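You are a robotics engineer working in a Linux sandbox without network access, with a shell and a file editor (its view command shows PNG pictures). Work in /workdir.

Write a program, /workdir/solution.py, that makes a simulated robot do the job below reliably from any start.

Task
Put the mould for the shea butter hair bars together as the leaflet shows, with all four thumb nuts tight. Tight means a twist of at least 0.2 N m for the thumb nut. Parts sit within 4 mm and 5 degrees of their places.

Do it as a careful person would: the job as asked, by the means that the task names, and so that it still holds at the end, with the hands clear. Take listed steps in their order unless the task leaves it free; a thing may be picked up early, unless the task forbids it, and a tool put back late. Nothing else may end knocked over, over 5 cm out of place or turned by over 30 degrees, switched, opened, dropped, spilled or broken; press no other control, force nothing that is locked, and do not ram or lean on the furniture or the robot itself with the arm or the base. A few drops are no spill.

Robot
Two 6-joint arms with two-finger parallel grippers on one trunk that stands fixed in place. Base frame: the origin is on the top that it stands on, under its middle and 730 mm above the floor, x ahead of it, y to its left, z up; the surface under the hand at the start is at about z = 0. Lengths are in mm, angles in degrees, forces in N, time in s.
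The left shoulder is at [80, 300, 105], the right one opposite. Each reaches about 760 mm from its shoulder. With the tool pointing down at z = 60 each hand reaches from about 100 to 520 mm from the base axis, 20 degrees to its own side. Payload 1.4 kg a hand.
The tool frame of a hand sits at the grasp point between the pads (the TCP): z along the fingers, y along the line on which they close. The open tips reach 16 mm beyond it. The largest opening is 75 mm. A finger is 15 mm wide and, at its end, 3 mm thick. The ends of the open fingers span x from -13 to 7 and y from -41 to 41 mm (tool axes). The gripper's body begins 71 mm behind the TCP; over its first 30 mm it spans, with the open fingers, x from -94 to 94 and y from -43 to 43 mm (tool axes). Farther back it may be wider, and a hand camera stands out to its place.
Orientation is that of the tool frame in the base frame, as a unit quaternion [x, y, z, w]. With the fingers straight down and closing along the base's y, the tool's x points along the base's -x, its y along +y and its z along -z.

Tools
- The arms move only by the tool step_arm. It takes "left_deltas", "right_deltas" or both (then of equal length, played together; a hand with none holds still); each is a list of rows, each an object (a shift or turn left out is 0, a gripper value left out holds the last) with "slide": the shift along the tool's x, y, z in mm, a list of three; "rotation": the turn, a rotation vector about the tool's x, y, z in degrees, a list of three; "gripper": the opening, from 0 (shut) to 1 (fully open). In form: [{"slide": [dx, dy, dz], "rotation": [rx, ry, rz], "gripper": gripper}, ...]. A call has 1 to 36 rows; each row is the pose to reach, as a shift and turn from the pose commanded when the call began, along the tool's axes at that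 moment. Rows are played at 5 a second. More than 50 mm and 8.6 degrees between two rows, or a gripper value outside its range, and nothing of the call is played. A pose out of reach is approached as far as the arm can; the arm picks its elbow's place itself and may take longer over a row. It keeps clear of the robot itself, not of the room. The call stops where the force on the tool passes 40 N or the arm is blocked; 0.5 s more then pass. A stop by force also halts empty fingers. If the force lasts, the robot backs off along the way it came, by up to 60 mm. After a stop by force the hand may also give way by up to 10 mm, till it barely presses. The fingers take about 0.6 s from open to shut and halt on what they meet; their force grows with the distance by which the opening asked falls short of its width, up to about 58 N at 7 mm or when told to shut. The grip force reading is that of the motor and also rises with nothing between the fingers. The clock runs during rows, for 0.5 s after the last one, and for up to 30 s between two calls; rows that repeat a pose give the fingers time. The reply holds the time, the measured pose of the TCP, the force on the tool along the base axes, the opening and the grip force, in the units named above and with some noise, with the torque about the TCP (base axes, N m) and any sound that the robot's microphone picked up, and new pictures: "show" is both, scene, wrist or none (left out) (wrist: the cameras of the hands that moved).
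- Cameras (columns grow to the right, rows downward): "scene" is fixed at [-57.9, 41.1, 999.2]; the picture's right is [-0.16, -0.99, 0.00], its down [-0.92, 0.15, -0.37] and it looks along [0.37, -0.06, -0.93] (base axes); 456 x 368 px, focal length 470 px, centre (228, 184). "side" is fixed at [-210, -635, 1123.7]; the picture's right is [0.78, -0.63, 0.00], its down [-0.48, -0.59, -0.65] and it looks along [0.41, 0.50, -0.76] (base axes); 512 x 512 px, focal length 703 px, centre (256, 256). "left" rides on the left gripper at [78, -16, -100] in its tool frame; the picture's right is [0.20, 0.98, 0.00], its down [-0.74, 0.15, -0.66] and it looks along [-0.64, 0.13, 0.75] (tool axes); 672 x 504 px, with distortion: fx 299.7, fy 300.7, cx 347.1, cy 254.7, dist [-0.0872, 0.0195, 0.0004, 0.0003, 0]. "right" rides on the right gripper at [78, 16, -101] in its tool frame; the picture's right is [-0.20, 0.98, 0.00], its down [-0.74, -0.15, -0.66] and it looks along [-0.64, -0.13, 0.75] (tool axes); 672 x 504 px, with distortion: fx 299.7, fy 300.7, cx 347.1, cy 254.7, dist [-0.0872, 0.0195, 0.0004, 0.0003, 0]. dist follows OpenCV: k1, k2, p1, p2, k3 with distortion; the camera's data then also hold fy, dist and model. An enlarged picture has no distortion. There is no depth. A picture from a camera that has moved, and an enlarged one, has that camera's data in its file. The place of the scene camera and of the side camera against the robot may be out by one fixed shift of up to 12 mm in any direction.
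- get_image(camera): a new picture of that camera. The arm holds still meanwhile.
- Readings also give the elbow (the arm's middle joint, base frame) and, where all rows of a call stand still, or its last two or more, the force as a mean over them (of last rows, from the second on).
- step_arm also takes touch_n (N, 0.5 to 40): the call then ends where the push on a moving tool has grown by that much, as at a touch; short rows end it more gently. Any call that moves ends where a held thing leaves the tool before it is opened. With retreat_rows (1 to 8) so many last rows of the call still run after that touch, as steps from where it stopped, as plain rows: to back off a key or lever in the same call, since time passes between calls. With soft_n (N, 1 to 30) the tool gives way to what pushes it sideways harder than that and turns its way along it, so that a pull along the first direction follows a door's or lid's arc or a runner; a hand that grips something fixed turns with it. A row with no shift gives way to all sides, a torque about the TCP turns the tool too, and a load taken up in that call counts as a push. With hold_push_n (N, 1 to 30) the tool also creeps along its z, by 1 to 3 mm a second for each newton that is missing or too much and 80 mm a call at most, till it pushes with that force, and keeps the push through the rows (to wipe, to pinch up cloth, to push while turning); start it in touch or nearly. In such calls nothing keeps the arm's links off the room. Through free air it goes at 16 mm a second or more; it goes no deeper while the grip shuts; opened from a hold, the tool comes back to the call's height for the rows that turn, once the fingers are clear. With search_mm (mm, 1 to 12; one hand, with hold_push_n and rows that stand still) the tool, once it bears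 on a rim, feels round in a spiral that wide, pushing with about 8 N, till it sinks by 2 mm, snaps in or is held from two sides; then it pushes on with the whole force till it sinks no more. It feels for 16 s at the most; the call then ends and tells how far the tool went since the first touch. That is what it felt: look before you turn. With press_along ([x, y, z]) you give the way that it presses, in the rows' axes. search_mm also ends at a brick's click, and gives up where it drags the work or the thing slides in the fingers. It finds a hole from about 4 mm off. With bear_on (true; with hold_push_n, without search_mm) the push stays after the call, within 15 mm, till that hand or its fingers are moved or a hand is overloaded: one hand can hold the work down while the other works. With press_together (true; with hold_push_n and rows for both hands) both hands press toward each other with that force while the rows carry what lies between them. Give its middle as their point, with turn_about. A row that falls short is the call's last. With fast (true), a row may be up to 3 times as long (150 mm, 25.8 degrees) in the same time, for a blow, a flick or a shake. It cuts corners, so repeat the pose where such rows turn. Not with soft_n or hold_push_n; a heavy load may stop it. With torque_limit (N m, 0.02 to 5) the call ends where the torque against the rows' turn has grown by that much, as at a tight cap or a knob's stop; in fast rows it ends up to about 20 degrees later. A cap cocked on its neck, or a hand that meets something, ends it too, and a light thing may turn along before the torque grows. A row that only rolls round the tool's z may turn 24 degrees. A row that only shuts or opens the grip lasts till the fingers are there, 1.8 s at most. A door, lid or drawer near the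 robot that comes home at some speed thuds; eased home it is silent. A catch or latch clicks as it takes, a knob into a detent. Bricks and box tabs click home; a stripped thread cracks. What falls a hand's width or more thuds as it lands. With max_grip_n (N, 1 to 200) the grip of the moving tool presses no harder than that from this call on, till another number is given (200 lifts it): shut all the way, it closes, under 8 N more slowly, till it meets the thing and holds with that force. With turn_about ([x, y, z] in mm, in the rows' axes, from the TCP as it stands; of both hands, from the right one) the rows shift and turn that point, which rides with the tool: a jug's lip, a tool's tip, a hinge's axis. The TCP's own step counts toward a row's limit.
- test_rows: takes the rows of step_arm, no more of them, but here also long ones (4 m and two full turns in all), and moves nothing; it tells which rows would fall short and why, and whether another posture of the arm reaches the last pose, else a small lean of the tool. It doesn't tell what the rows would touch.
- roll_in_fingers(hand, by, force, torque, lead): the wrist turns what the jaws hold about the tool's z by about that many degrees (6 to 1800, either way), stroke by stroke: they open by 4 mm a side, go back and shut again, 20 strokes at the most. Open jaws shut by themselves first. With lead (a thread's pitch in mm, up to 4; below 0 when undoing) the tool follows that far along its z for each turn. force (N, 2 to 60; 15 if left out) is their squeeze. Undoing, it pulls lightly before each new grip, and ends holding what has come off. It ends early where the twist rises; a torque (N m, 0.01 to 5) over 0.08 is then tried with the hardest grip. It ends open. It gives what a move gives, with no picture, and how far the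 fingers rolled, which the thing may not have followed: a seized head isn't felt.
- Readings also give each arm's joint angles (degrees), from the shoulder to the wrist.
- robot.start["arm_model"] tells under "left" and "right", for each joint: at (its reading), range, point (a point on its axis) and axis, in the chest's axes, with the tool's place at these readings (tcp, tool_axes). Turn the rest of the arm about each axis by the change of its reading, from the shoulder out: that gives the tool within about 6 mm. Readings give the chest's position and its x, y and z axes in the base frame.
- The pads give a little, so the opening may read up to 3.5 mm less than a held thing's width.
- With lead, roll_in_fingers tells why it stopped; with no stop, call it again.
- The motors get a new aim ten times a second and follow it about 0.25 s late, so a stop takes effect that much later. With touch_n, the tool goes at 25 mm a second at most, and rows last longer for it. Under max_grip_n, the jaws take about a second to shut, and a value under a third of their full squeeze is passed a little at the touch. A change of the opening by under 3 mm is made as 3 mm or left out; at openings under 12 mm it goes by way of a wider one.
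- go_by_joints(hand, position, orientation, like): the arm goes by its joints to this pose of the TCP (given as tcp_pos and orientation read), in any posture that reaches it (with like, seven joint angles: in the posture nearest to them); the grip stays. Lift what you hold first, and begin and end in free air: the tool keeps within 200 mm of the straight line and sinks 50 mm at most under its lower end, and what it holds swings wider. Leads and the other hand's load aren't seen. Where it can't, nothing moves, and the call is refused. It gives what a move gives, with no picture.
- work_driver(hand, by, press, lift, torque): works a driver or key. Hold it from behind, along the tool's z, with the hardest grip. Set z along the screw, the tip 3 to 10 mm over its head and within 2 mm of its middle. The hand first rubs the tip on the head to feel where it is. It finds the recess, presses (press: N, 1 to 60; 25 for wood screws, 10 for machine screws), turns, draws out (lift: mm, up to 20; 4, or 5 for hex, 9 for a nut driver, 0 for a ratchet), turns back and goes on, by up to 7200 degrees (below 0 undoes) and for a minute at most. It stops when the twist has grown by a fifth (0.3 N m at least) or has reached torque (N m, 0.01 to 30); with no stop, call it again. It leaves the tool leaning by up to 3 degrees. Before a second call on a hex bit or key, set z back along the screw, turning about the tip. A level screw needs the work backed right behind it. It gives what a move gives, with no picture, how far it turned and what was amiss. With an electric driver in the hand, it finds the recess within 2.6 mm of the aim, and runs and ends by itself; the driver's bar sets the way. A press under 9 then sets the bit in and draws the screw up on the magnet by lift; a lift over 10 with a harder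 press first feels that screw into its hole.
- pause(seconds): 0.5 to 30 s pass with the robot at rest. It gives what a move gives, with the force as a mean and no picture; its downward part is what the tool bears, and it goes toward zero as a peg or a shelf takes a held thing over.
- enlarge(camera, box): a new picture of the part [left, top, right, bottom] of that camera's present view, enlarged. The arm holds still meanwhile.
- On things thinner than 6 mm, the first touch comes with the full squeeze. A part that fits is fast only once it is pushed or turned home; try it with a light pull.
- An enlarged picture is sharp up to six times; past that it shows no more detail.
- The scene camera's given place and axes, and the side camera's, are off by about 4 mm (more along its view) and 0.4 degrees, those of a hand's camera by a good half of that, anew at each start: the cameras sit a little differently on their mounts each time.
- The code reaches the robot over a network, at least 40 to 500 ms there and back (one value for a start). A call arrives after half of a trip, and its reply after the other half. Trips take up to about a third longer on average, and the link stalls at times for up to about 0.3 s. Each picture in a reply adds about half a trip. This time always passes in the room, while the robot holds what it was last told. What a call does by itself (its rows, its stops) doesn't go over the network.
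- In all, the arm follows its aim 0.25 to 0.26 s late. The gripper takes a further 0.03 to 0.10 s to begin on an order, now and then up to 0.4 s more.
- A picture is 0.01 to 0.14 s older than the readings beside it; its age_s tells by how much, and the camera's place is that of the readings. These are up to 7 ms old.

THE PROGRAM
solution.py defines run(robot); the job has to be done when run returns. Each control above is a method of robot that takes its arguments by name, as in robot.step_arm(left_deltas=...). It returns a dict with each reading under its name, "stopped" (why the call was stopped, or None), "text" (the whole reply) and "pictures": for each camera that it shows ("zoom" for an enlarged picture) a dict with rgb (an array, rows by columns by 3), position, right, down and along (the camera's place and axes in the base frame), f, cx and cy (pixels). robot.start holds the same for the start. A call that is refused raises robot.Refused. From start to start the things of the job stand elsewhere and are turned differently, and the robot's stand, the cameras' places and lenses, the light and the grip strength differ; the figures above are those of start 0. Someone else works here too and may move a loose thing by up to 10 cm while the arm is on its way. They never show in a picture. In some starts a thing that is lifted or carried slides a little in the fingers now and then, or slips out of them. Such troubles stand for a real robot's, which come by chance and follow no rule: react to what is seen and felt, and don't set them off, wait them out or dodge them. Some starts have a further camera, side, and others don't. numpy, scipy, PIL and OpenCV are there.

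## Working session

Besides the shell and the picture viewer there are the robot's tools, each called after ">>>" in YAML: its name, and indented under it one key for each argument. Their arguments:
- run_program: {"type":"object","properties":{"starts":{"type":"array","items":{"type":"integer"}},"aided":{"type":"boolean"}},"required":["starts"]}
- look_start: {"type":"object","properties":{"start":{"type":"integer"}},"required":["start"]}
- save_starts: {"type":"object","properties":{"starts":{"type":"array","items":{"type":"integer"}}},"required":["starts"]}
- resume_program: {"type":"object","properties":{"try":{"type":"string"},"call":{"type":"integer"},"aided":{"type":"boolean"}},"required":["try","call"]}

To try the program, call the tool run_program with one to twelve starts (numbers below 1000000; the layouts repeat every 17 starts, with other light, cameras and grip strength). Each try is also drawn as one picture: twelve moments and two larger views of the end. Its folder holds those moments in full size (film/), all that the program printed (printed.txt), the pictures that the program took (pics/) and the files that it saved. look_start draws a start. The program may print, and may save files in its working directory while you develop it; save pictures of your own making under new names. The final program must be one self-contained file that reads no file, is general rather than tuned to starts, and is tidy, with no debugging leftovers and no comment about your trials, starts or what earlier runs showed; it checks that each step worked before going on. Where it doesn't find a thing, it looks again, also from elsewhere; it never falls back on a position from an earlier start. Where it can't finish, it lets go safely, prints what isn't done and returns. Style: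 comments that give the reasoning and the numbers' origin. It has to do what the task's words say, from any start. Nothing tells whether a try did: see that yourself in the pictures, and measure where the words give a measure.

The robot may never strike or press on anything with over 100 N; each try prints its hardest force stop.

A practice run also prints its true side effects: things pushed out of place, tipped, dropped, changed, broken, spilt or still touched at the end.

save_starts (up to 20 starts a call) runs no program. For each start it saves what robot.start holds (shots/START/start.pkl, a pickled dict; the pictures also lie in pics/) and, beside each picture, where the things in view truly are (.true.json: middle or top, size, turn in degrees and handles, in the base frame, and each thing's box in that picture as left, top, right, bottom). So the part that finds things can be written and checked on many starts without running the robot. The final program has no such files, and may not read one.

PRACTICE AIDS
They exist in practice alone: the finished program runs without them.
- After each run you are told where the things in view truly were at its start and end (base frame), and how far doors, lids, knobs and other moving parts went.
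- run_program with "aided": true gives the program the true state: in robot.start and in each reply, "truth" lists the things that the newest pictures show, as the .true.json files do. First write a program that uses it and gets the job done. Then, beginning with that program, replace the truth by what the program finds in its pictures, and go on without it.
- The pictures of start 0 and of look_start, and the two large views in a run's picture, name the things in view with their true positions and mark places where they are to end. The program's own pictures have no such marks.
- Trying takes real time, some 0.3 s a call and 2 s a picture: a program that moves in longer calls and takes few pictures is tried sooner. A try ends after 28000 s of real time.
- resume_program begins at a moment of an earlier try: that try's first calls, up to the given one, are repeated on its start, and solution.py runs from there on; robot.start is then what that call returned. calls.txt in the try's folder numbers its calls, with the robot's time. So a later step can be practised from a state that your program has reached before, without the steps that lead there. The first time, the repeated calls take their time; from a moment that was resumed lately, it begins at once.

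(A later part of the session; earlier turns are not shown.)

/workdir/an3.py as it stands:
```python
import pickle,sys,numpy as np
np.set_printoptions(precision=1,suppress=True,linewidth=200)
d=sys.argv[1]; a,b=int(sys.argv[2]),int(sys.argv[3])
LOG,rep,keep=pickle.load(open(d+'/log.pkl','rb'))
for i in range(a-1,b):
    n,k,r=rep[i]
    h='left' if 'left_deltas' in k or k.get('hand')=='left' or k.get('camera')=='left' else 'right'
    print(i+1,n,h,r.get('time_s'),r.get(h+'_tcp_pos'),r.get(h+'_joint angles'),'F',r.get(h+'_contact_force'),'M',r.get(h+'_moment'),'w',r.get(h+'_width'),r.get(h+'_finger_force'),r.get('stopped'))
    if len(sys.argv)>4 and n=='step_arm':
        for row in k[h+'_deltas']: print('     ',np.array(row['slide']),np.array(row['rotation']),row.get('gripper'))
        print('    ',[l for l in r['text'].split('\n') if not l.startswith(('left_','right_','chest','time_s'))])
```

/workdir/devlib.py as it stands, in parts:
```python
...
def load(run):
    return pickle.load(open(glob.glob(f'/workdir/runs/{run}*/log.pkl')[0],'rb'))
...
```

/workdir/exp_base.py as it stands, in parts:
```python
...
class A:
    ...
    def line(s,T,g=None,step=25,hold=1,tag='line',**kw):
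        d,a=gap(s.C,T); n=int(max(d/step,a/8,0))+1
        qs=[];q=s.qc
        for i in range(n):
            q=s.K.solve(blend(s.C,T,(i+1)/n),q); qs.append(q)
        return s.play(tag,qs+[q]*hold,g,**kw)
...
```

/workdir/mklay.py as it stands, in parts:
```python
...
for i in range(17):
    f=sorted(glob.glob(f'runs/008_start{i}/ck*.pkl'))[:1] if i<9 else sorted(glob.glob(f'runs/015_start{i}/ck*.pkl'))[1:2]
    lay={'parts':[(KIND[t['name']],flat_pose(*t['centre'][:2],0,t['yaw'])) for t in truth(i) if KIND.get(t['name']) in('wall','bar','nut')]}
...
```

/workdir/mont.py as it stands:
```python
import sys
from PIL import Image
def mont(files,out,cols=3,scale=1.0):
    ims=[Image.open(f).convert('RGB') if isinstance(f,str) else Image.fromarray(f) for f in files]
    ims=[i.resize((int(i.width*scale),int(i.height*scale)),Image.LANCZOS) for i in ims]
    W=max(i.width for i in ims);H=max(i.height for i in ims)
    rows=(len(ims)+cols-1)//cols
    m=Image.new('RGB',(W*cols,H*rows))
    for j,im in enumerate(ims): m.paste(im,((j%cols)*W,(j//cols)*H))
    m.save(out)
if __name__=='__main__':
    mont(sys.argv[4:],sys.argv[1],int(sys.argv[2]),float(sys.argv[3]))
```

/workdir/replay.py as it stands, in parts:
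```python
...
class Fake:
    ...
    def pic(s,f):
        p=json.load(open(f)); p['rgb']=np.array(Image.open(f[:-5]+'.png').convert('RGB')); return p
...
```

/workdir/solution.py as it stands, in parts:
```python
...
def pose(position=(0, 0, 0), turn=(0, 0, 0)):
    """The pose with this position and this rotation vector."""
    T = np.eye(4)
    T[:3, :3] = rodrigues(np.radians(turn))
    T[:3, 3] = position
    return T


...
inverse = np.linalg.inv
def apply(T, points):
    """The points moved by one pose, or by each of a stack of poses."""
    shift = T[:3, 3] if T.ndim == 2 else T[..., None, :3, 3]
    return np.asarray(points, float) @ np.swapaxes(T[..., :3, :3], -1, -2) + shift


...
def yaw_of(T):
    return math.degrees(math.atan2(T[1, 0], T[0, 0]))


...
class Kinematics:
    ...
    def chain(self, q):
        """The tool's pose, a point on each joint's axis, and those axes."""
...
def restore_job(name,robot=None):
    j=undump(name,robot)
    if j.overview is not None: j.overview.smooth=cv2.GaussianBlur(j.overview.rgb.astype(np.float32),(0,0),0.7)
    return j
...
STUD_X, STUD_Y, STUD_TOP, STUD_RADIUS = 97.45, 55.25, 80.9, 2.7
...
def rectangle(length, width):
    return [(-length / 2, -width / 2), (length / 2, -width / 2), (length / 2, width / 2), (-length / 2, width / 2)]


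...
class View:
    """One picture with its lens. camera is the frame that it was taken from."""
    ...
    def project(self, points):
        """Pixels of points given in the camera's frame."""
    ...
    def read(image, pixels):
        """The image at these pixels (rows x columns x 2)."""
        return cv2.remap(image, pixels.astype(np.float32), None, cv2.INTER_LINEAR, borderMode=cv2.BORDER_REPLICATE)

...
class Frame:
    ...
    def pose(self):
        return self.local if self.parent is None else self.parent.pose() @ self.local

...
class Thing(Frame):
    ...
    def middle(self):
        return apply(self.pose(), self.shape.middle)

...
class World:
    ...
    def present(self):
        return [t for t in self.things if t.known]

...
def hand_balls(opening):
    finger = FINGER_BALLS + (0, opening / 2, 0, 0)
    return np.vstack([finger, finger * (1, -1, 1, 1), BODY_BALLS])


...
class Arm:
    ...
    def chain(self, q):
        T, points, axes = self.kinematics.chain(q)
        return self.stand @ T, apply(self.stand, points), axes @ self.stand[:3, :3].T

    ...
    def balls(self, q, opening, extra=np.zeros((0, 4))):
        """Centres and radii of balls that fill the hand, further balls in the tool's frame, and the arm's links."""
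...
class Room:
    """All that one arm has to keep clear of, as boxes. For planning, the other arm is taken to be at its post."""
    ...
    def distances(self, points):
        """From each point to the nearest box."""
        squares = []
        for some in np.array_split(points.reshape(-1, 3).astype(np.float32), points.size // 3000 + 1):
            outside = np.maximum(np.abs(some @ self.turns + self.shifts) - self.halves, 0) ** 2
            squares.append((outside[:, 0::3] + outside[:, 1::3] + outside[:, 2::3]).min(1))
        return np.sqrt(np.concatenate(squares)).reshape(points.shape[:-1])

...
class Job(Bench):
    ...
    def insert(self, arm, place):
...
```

View /workdir/v/m.png

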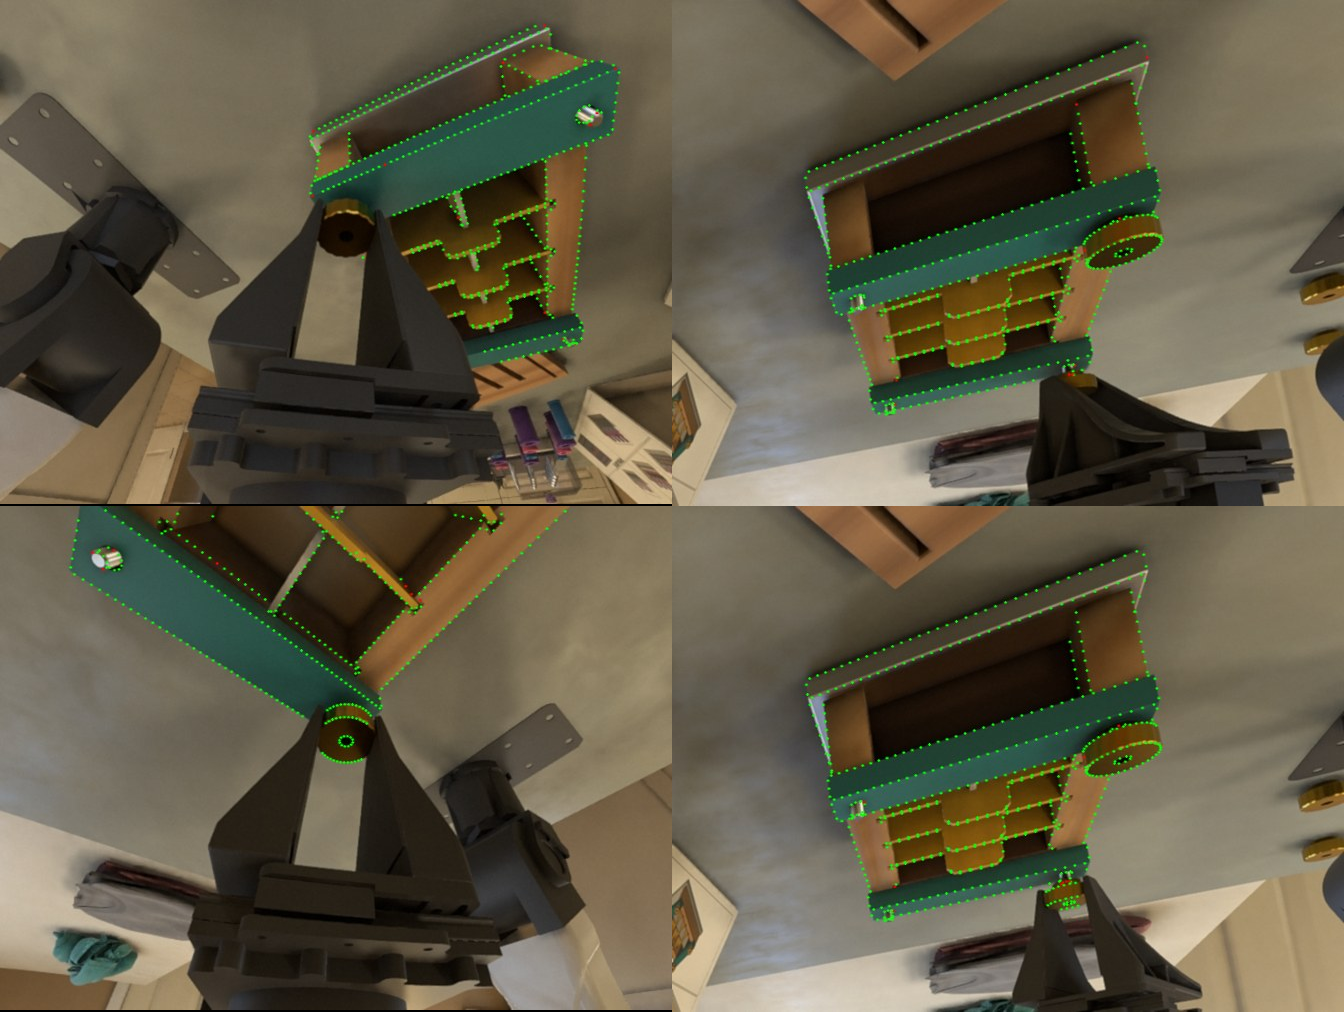

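```bash
cd /workdir; python3 mont.py v/m.png 2 1.0 runs/016_start104/o0365.jpg runs/016_start104/o0367.jpg runs/016_start104/o0376.jpg runs/016_start104/o0420.jpg; python3 an3.py runs/016_start104 364 368 | cut -c1-220; sed -n 724,745p runs/016_start104/log.txt | cut -c1-200
```

```text
364 step_arm left 707.8 [180.7, 395.7, 36.8] [-47.1, -16.7, 0.0, 138.9, 56.4, 90.1, 32.6] F [-0.2, -1.4, -0.2] M [0.0, 0.0, 0.07] w 38.9 0.1 None
365 get_image left None None None F None M None w None None None
366 step_arm left 711.7 [182.5, 395.8, 24.0] [-47.0, -15.4, 0.0, 141.1, 52.6, 89.8, 32.3] F [-0.7, -0.7, 7.2] M [0.63, -0.44, 0.07] w 38.9 0.0 None
367 get_image left None None None F None M None w None None None
368 step_arm left 715.6 [183.8, 396.5, 128.8] [-46.8, -19.0, 0.0, 119.3, 78.2, 89.8, 32.6] F [2.0, 0.6, -0.2] M [-0.01, 0.0, 0.0] w 38.9 0.0 None
 752 1616.4 twist 0.7 lag [ 0.2  0.9 -1.3 -2.   0.4 -3.9] F [-4.5, -2.6, -2.1] M [0.06, 0.27, 0.7] width 24.1 56.4
 756 1621.0   view watch ba81/94/63 cr45/99/98 cr47/99/100 cr42/96/96 en16/32/60 lo8/84/25 wa31/100/95 wa55/99/100 ba97/100/99 ba59/72/95 nu64/100/100 nu52/100/93 nu24/100/100
 756 1621.0   view own ba72/90/99 cr18/83/93 cr29/100/96 cr4/100/80 en2/91/100 lo13/87/100 wa72/88/81 wa38/100/98 ba111/99/100 ba1/100/100 nu73/98/100
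 756 1621.0 nut done 0.2
 756 1621.0 CHECKPOINT nut ['306320', '229532'] 2890
 756 1621.0 plan nut left cost 14.2 spot 1 margin 6 grasp [-8.8  0.  19.5] [ 0.6 -0.  -0.8]
 757 1621.0   view right bl67/99/100 ba24/66/72 cr13/90/96 cr13/75/93 cr13/90/92 en4/100/32 wa7/100/93 wa15/82/99 ba28/95/98 ba15/92/92 nu12/90/68 nu16/96/94 nu13/100/69 nu6/90/77
 759 1629.7   view left 
 759 1629.7   view again 
 759 1629.7   view refind le161/99/76 le110/99/68
 759 1629.7 TROUBLE the nut is not where it was
 759 1629.7 CHECKPOINT nut ['306320', '229572'] 2901
 765 1643.3   view find le185/92/78 le111/99/69 bl118/90/100 ba66/100/53 cr8/100/100 cr16/100/100 cr8/100/100 en8/62/5 en8/99/0 lo41/96/92 wa43/95/99 wa37/98/99 ba42/88/95 ba34/94/93 nu21/93/100 nu30/
 765 1643.3 plan nut left cost 15.1 spot 1 margin 6 grasp [-4.9 -8.4 20.5] [ 0.2  0.4 -0.9]
 767 1653.6   view right bl65/100/100 ba24/63/82 cr13/95/97 cr13/90/97 cr13/100/99 en4/100/19 wa7/100/92 wa17/70/92 ba29/96/95 ba17/91/89 nu12/85/62 nu16/96/93 nu13/95/60 nu12/90/70
 769 1659.5   view left 
 769 1659.5   view again 
 769 1659.5   view refind le185/92/78 le111/99/69
 769 1659.5 TROUBLE the nut is not where it was
 769 1659.5 CHECKPOINT nut ['362640', '178080'] 2932
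 775 1673.2   view find le185/91/78 le111/99/69 bl118/85/100 ba66/97/56 cr8/100/100 cr16/100/100 cr8/100/100 en8/62/5 en8/87/0 lo41/96/92 wa43/95/99 wa37/98/99 ba42/88/95 ba34/94/93 nu21/100/99 nu30/9
 775 1673.2 plan nut left cost 15.1 spot 1 margin 6 grasp [-1.7 -9.6 20.5] [ 0.1  0.5 -0.9]
```

View /workdir/v/m.png

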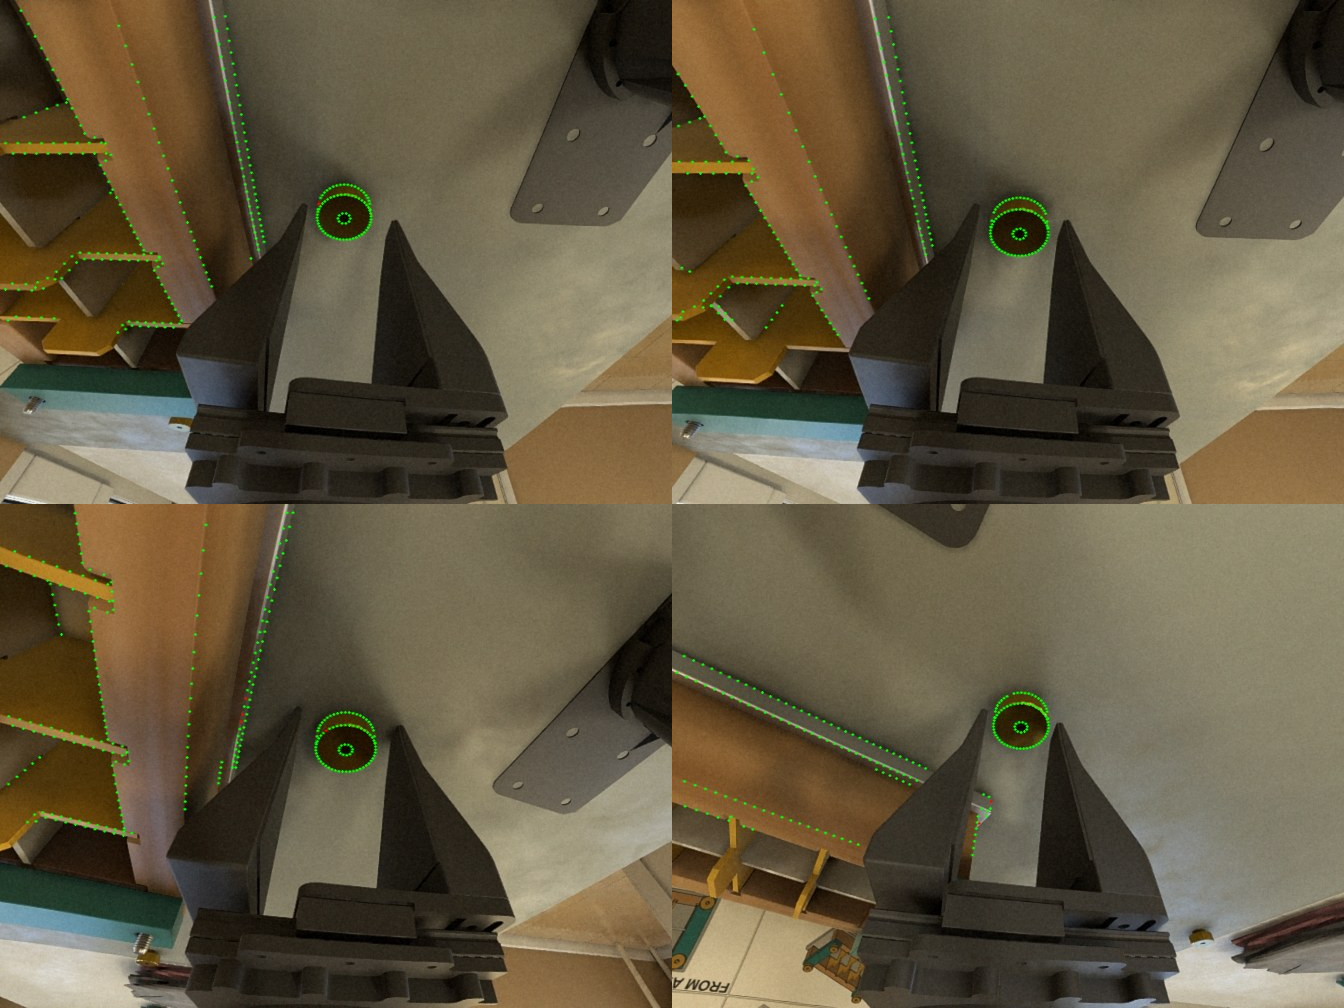

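```bash
cd /workdir; cat devlib.py | head -30; cat > t21.py <<'E'
from devlib import *
exec(open('solution.py').read())
for ck in ('0367','0420'):
    j=restore_job(f'runs/016_start104/ck{ck}.pkl')
    a=j.arms[0]; T=a.tool.pose(); back=inverse(T)
    print('tool',T[:3,3],T[:3,0],'F',a.reply['left_contact_force'],a.reply['left_moment'], 'base',j.base.pose()[:3,3],yaw_of(j.base.pose()))
    for x,y in itertools.product((-STUD_X,STUD_X),(-STUD_Y,STUD_Y)):
        p=apply(j.base.pose(),(x,y,STUD_TOP)); print(' stud',p,'in tool',apply(back,p))
    F=np.array(a.reply['left_contact_force']); M=np.array(a.reply['left_moment'])*1000
    r=np.array([-M[1]/F[2],M[0]/F[2],0]); print('contact',T[:3,3]+r, 'tool',T[:3,:3].T@r)
    room=Room(a); c,rad=a.balls(a.q,a.opening); d=room.distances(c)-rad
    for i in np.argsort(d)[:5]: print('  ball',apply(back,c[i]),rad[i],d[i])
    for t in j.world.present():
        if t.kind in('bar','wall'): 
            cs=apply(back@t.pose(),[(x,y,t.shape.size[2]) for x,y in rectangle(*t.shape.size[:2])]); print(t.kind,cs.round(0).tolist())
E
python3 t21.py
```

```text
import pickle,glob,json,sys,time
import numpy as np, cv2
np.set_printoptions(precision=2,suppress=True,linewidth=200)
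def load(run):
    return pickle.load(open(glob.glob(f'/workdir/runs/{run}*/log.pkl')[0],'rb'))
def truth(i):
    th={}
    for f in glob.glob(f'/workdir/shots/{i}/pics/*.true.json'):
        for t in json.load(open(f))['things']: th[(t['name'],tuple(t['centre']))]=t
    return list(th.values())
KIND={'long mould wall':'wall','mould end wall':'end','clamp bar':'bar','long divider':'long','cross divider':'cross','thumb nut':'nut','slotted block':'block','mould base':'base','leaflet':'leaflet'}
tool [174.  396.   25.1] [-0.2 -1.   0. ] F [-0.7, -0.7, 7.2] [0.63, -0.44, 0.07] base [290.4 386.8   0. ] 90.21632706644344
 stud [346.  289.5  80.9] in tool [  74.6 -188.2  -55.2]
 stud [235.5 289.1  80.9] in tool [ 94.4 -79.5 -55.4]
 stud [345.3 484.4  80.9] in tool [-117.1 -153.2  -55.6]
 stud [234.8 484.   80.9] in tool [-97.3 -44.5 -55.8]
contact [235.1 483.5  25.1] tool [-96.9 -44.8  -0. ]
  ball [-9.  21.3 10. ] 1.8714285714285714 4.5183476584298266
  ball [  5.8 -21.   14.3] 1.5335714285714284 4.926471524919783
  ball [  5.5 -21.3  10. ] 1.8714285714285714 4.957412637983049
  ball [-6.3 21.  14.3] 1.5335714285714284 4.994312101091658
  ball [-4.2 21.3 10. ] 1.8714285714285714 5.371542848859514
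wall [[-129.0, -140.0, -34.0], [90.0, -180.0, -33.0], [86.0, -200.0, -33.0], [-132.0, -159.0, -34.0]]
wall [[106.0, -91.0, -34.0], [-113.0, -51.0, -34.0], [-109.0, -32.0, -34.0], [109.0, -72.0, -34.0]]
bar [[110.0, -70.0, -48.0], [85.0, -201.0, -47.0], [58.0, -196.0, -47.0], [83.0, -64.0, -48.0]]
bar [[-132.0, -162.0, -48.0], [-109.0, -30.0, -48.0], [-81.0, -35.0, -48.0], [-105.0, -167.0, -48.0]]
tool [129.5 459.1  34.2] [-0.9 -0.3 -0. ] F [-2.7, 0.5, 15.3] [-0.08, -1.24, -0.08] base [261.9 358.4   0. ] 87.36090108805557
 stud [312.6 258.5  80.9] in tool [-104.8 -251.2  -43.5]
 stud [202.3 263.6  80.9] in tool [  -2.6 -209.1  -44.5]
 stud [321.6 453.2  81. ] in tool [-179.   -71.   -45.1]
 stud [211.2 458.3  80.9] in tool [-76.9 -28.9 -46. ]
contact [210.6 453.9  34.2] tool [-74.5 -32.3   0.7]
  ball [ 5.8 17.4 14.3] 1.5335714285714284 2.901270204271589
  ball [ 1.8 17.4 14.3] 1.5335714285714284 3.0951378876822337
  ball [-2.3 17.4 14.3] 1.5335714285714284 3.6437633568899974
  ball [ -6.3 -17.4  14.3] 1.5335714285714284 3.9920962388174877
  ball [-6.3 17.4 14.3] 1.5335714285714284 4.451140218462263
wall [[-174.0, -54.0, -24.0], [-90.0, -259.0, -22.0], [-108.0, -267.0, -22.0], [-192.0, -61.0, -24.0]]
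wall [[-6.0, -225.0, -23.0], [-91.0, -19.0, -25.0], [-72.0, -12.0, -25.0], [12.0, -217.0, -23.0]]
bar [[14.0, -217.0, -36.0], [-110.0, -267.0, -35.0], [-120.0, -241.0, -36.0], [4.0, -191.0, -37.0]]
bar [[-195.0, -63.0, -38.0], [-71.0, -11.0, -39.0], [-61.0, -37.0, -38.0], [-184.0, -88.0, -37.0]]
```

```bash
cd /workdir; cat > t22.py <<'E'
# overlay of hand model on watch pictures
from devlib import *
from replay import Fake
exec(open('solution.py').read())
d=sys.argv[1]; calls=[int(a) for a in sys.argv[2:]]
F=Fake(d); keep=pickle.load(open(d+'/log.pkl','rb'))[2]
j=restore_job(sorted(glob.glob(d+'/ck*.pkl'))[-1])
out=[]
for c in calls:
    k=[k for k in keep if k[0]==c and k[1]=='watch'][-1]
    p=F.pic(F.pics[k[2]]); v=View(p,None); cam=k[6]
    im=cv2.resize(p['rgb'],None,fx=1.4,fy=1.4); im=(255*(im/255.)**0.55).astype(np.uint8)
    for a,(name,q,tl,op) in zip(j.arms,k[8]):
        T=a.chain(q)[0]@tl
        if np.linalg.norm(T[:3,3]-j.base.middle())>220: continue
        b=hand_balls(op); s=apply(inverse(cam)@T,b[:,:3]); u=v.project(s)
        for uu,ss,r in zip(u,s,b[:,3]): cv2.circle(im,tuple((uu*1.4).astype(int).tolist()),int(1.4*r*v.focal[0]/ss[2]),(0,255,0),1)
        e=apply(inverse(T),cam[:3,3]); cv2.putText(im,str(e.round(0)),(10,20),0,0.6,(255,255,0),1)
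    cv2.imwrite(f'v/h{len(out)}.png',im[...,::-1]); out.append(f'v/h{len(out)}.png')
import os; os.system('python3 mont.py v/m.png 2 1.0 '+' '.join(out))
E
python3 - <<'E'
import pickle,sys
sys.path.insert(0,'/workdir')
from devlib import *
exec(open('/workdir/solution.py').read())
for s in (102,104,105,106,109):
    d=f'/workdir/runs/016_start{s}'
    keep=pickle.load(open(d+'/log.pkl','rb'))[2]
    j=restore_job(sorted(glob.glob(d+'/ck*.pkl'))[-1])
    rows=[]
    for k in keep:
        if k[1]!='watch': continue
        for a,(name,q,tl,op) in zip(j.arms,k[8]):
            T=a.chain(q)[0]@tl
            if np.linalg.norm(T[:3,3]-j.base.middle())>220: continue
            e=apply(inverse(T),k[6][:3,3]); p=apply(inverse(k[6])@T,np.array([(-95,0,-70),(0,0,-70),(0,0,16)])); u=p[:,:2]/p[:,2:]*k[3]+k[4]
            if (u>0).all() and (u<(672,504)).all(): rows.append((k[0],e.round(0).tolist(),round(op)))
    print(s,rows[:40])
E
```

```text
102 [(47, [-474.0, 39.0, -87.0], 20), (51, [-467.0, 39.0, -44.0], 38), (77, [-486.0, -73.0, -3.0], 19), (111, [-16.0, 518.0, -170.0], 7), (144, [-52.0, 349.0, -164.0], 7), (178, [-451.0, -15.0, -155.0], 2), (181, [-455.0, -16.0, -176.0], 2), (185, [-455.0, -17.0, -149.0], 21), (269, [-46.0, 392.0, -148.0], 2)]
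104 [(25, [-622.0, 134.0, -197.0], 19), (28, [-623.0, 130.0, -214.0], 19), (31, [-623.0, 135.0, -208.0], 19), (34, [-625.0, 122.0, -227.0], 19), (37, [-624.0, 128.0, -284.0], 19), (41, [-624.0, 128.0, -251.0], 37), (70, [391.0, -226.0, -502.0], 19), (73, [367.0, -237.0, -544.0], 19), (77, [382.0, -238.0, -521.0], 37), (94, [-186.0, -700.0, -235.0], 7), (97, [-190.0, -698.0, -244.0], 7), (100, [-185.0, -700.0, -242.0], 7), (103, [-188.0, -699.0, -240.0], 7), (106, [-188.0, -699.0, -240.0], 7), (109, [-173.0, -707.0, -244.0], 7), (112, [-188.0, -700.0, -285.0], 7), (116, [-188.0, -702.0, -253.0], 26), (149, [-190.0, -535.0, -181.0], 7), (152, [-196.0, -536.0, -219.0], 7), (155, [-200.0, -535.0, -220.0], 7), (158, [-196.0, -536.0, -219.0], 7), (161, [-180.0, -535.0, -248.0], 7), (164, [-188.0, -531.0, -281.0], 7), (168, [-190.0, -531.0, -250.0], 26), (182, [593.0, -189.0, -172.0], 2), (185, [591.0, -201.0, -229.0], 2), (188, [593.0, -197.0, -227.0], 2), (191, [601.0, -180.0, -237.0], 2), (194, [597.0, -186.0, -275.0], 2), (198, [597.0, -189.0, -246.0], 21), (220, [-209.0, -618.0, -189.0], 2), (223, [-208.0, -619.0, -183.0], 2), (226, [-195.0, -624.0, -201.0], 2), (229, [-200.0, -617.0, -252.0], 2), (233, [-198.0, -616.0, -220.0], 15), (250, [-155.0, -577.0, -232.0], 2), (253, [-154.0, -577.0, -231.0], 2), (256, [-133.0, -579.0, -252.0], 2), (259, [-138.0, -578.0, -284.0], 2), (263, [-142.0, -579.0, -256.0], 14)]
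105 [(37, [-486.0, -3.0, -16.0], 20), (73, [-547.0, -117.0, 4.0], 20), (111, [71.0, 516.0, -166.0], 7), (141, [74.0, 351.0, -158.0], 7), (144, [74.0, 349.0, -162.0], 7), (147, [74.0, 348.0, -160.0], 7), (168, [-457.0, 67.0, -115.0], 2), (171, [-456.0, 67.0, -114.0], 2), (174, [-453.0, 71.0, -135.0], 2), (177, [-454.0, 70.0, -164.0], 2), (181, [-455.0, 68.0, -134.0], 21), (270, [67.0, 473.0, -146.0], 2), (295, [95.0, 528.0, -122.0], 27), (298, [98.0, 528.0, -132.0], 27), (332, [55.0, -561.0, -169.0], 27), (708, [510.0, -73.0, -174.0], 24), (711, [510.0, -73.0, -173.0], 24), (820, [-468.0, -293.0, -92.0], 25), (823, [-470.0, -292.0, -92.0], 25), (826, [-470.0, -292.0, -92.0], 25), (829, [-469.0, -293.0, -92.0], 25), (832, [-472.0, -290.0, -105.0], 24), (836, [479.0, -235.0, -169.0], 24), (839, [480.0, -231.0, -170.0], 24), (843, [-473.0, -282.0, -126.0], 44), (850, [-482.0, -269.0, -116.0], 45), (857, [-472.0, -284.0, -121.0], 45), (864, [-473.0, -282.0, -118.0], 44), (889, [-472.0, -284.0, -122.0], 44), (896, [-470.0, -287.0, -122.0], 44), (903, [-471.0, -287.0, -123.0], 44), (910, [-471.0, -286.0, -123.0], 44), (917, [-471.0, -285.0, -126.0], 44), (924, [-472.0, -285.0, -126.0], 44), (932, [-472.0, -284.0, -125.0], 45)]
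106 [(37, [-502.0, -22.0, -208.0], 20), (41, [-504.0, -22.0, -176.0], 38), (82, [520.0, -83.0, -208.0], 20), (86, [523.0, -84.0, -174.0], 38), (113, [17.0, 498.0, -219.0], 7), (177, [-486.0, 96.0, 41.0], 2), (208, [-63.0, -463.0, -177.0], 2), (331, [-95.0, -403.0, -171.0], 27), (334, [-100.0, -405.0, -176.0], 27), (356, [357.0, -203.0, -168.0], 24), (359, [358.0, -203.0, -166.0], 24), (362, [356.0, -198.0, -183.0], 24), (373, [358.0, -210.0, -161.0], 44), (380, [358.0, -209.0, -165.0], 44), (387, [358.0, -209.0, -166.0], 44), (394, [358.0, -210.0, -168.0], 44), (401, [358.0, -209.0, -164.0], 45), (408, [359.0, -210.0, -167.0], 44), (415, [358.0, -211.0, -169.0], 44), (422, [358.0, -210.0, -167.0], 44), (429, [358.0, -212.0, -167.0], 44), (436, [357.0, -211.0, -165.0], 44), (482, [-436.0, 432.0, -150.0], 24), (485, [-436.0, 434.0, -144.0], 24), (485, [-434.0, 435.0, -144.0], 24)]
109 [(47, [-467.0, 35.0, -91.0], 19), (80, [-481.0, -76.0, -12.0], 20), (116, [-37.0, 530.0, -175.0], 7), (146, [-68.0, 361.0, -165.0], 7), (173, [-469.0, -29.0, -175.0], 2), (177, [-470.0, -30.0, -148.0], 21), (262, [-71.0, 405.0, -147.0], 2)]
```

```bash
cd /workdir; python3 t22.py runs/016_start104 112 164 263 194
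```

```text
(no output)
```

View /workdir/v/m.png

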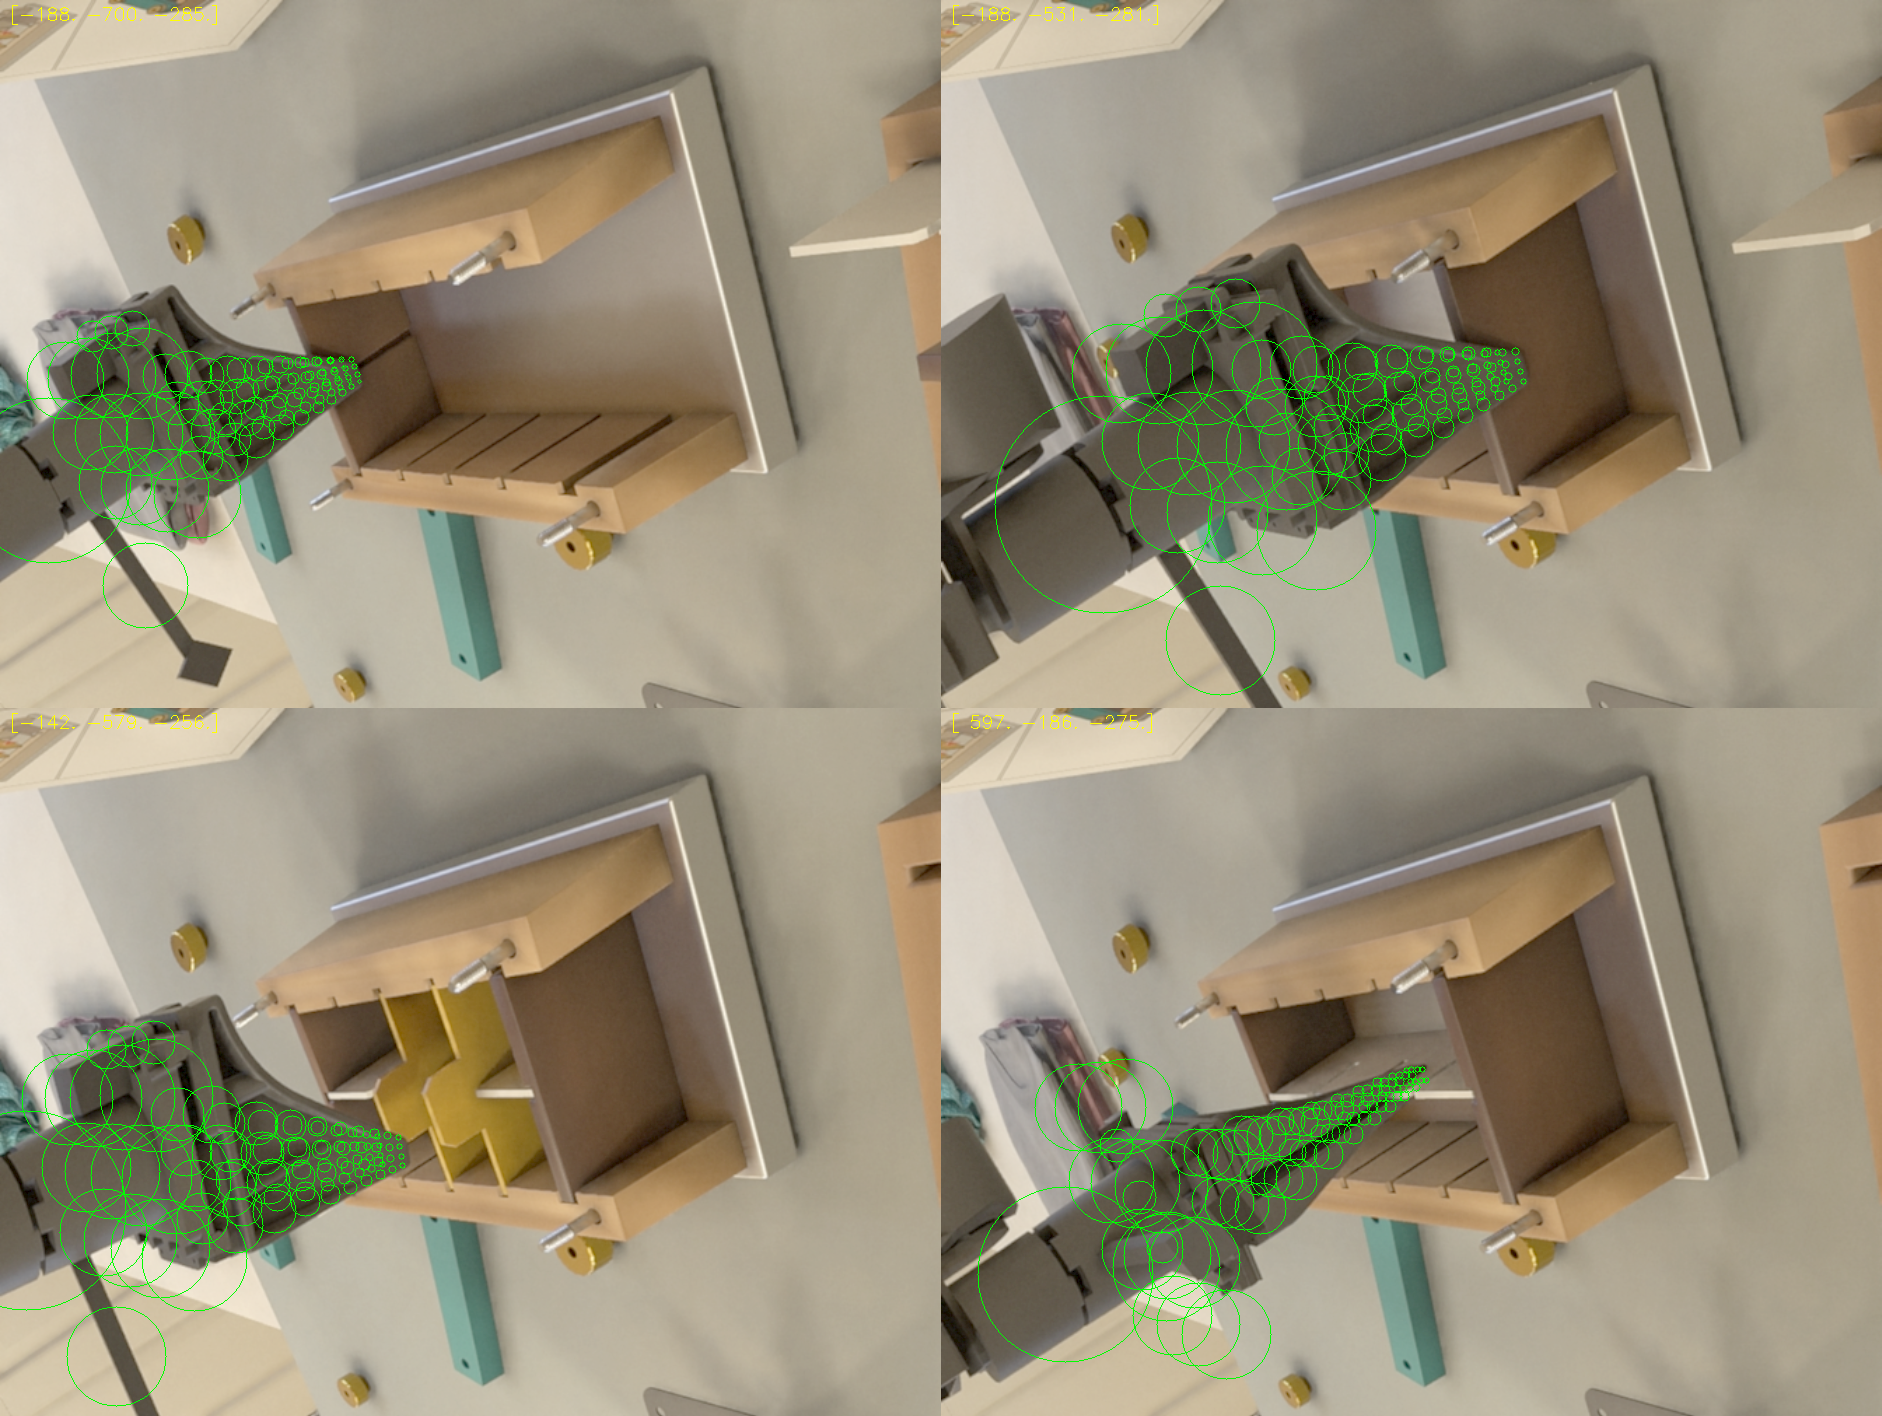

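```bash
cd /workdir; cat > t23.py <<'E'
from devlib import *
from replay import Fake
exec(open('solution.py').read())
out=[]
for spec in sys.argv[1:]:
    s,c,y=spec.split(':'); c=int(c); y=float(y); d=f'runs/016_start{s}'
    F=Fake(d); keep=pickle.load(open(d+'/log.pkl','rb'))[2]
    j=restore_job(sorted(glob.glob(d+'/ck*.pkl'))[-1])
    k=[k for k in keep if k[0]==c and k[1]=='watch'][-1]
    p=F.pic(F.pics[k[2]]); v=View(p,None); cam=k[6]
    for a,(name,q,tl,op) in zip(j.arms,k[8]):
        T=a.chain(q)[0]@tl
        if np.linalg.norm(T[:3,3]-j.base.middle())>220: continue
        S=3; xs=np.arange(-130,170,1/S); zs=np.arange(-180,30,1/S)
        X,Z=np.meshgrid(xs,zs); P=np.stack([X,0*X+y,Z],-1)
        u=v.project(apply(inverse(cam)@T,P.reshape(-1,3))).reshape(X.shape+(2,))
        im=cv2.remap(p['rgb'],u.astype(np.float32),None,cv2.INTER_LINEAR); im=(255*(im/255.)**0.5).astype(np.uint8)
        for x in range(-120,170,20): cv2.line(im,((x+130)*S,0),((x+130)*S,999),(0,255,255),1); cv2.putText(im,str(x),((x+130)*S,12),0,0.4,(255,255,0))
        for z in range(-180,30,20): cv2.line(im,(0,(z+180)*S),(999,(z+180)*S),(0,255,255),1); cv2.putText(im,str(z),(0,(z+180)*S),0,0.4,(255,255,0))
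        cv2.putText(im,f'{name} {apply(inverse(T),cam[:3,3]).round(0)} op {op:.0f}',(400,610),0,0.6,(255,0,0),2)
    cv2.imwrite(f'v/h{len(out)}.png',im[...,::-1]); out.append(f'v/h{len(out)}.png')
import os; os.system('python3 mont.py v/m.png 2 1.0 '+' '.join(out))
E
python3 t23.py 104:112:-15 104:263:-18 105:295:20 105:332:-20
```

```text
(no output)
```

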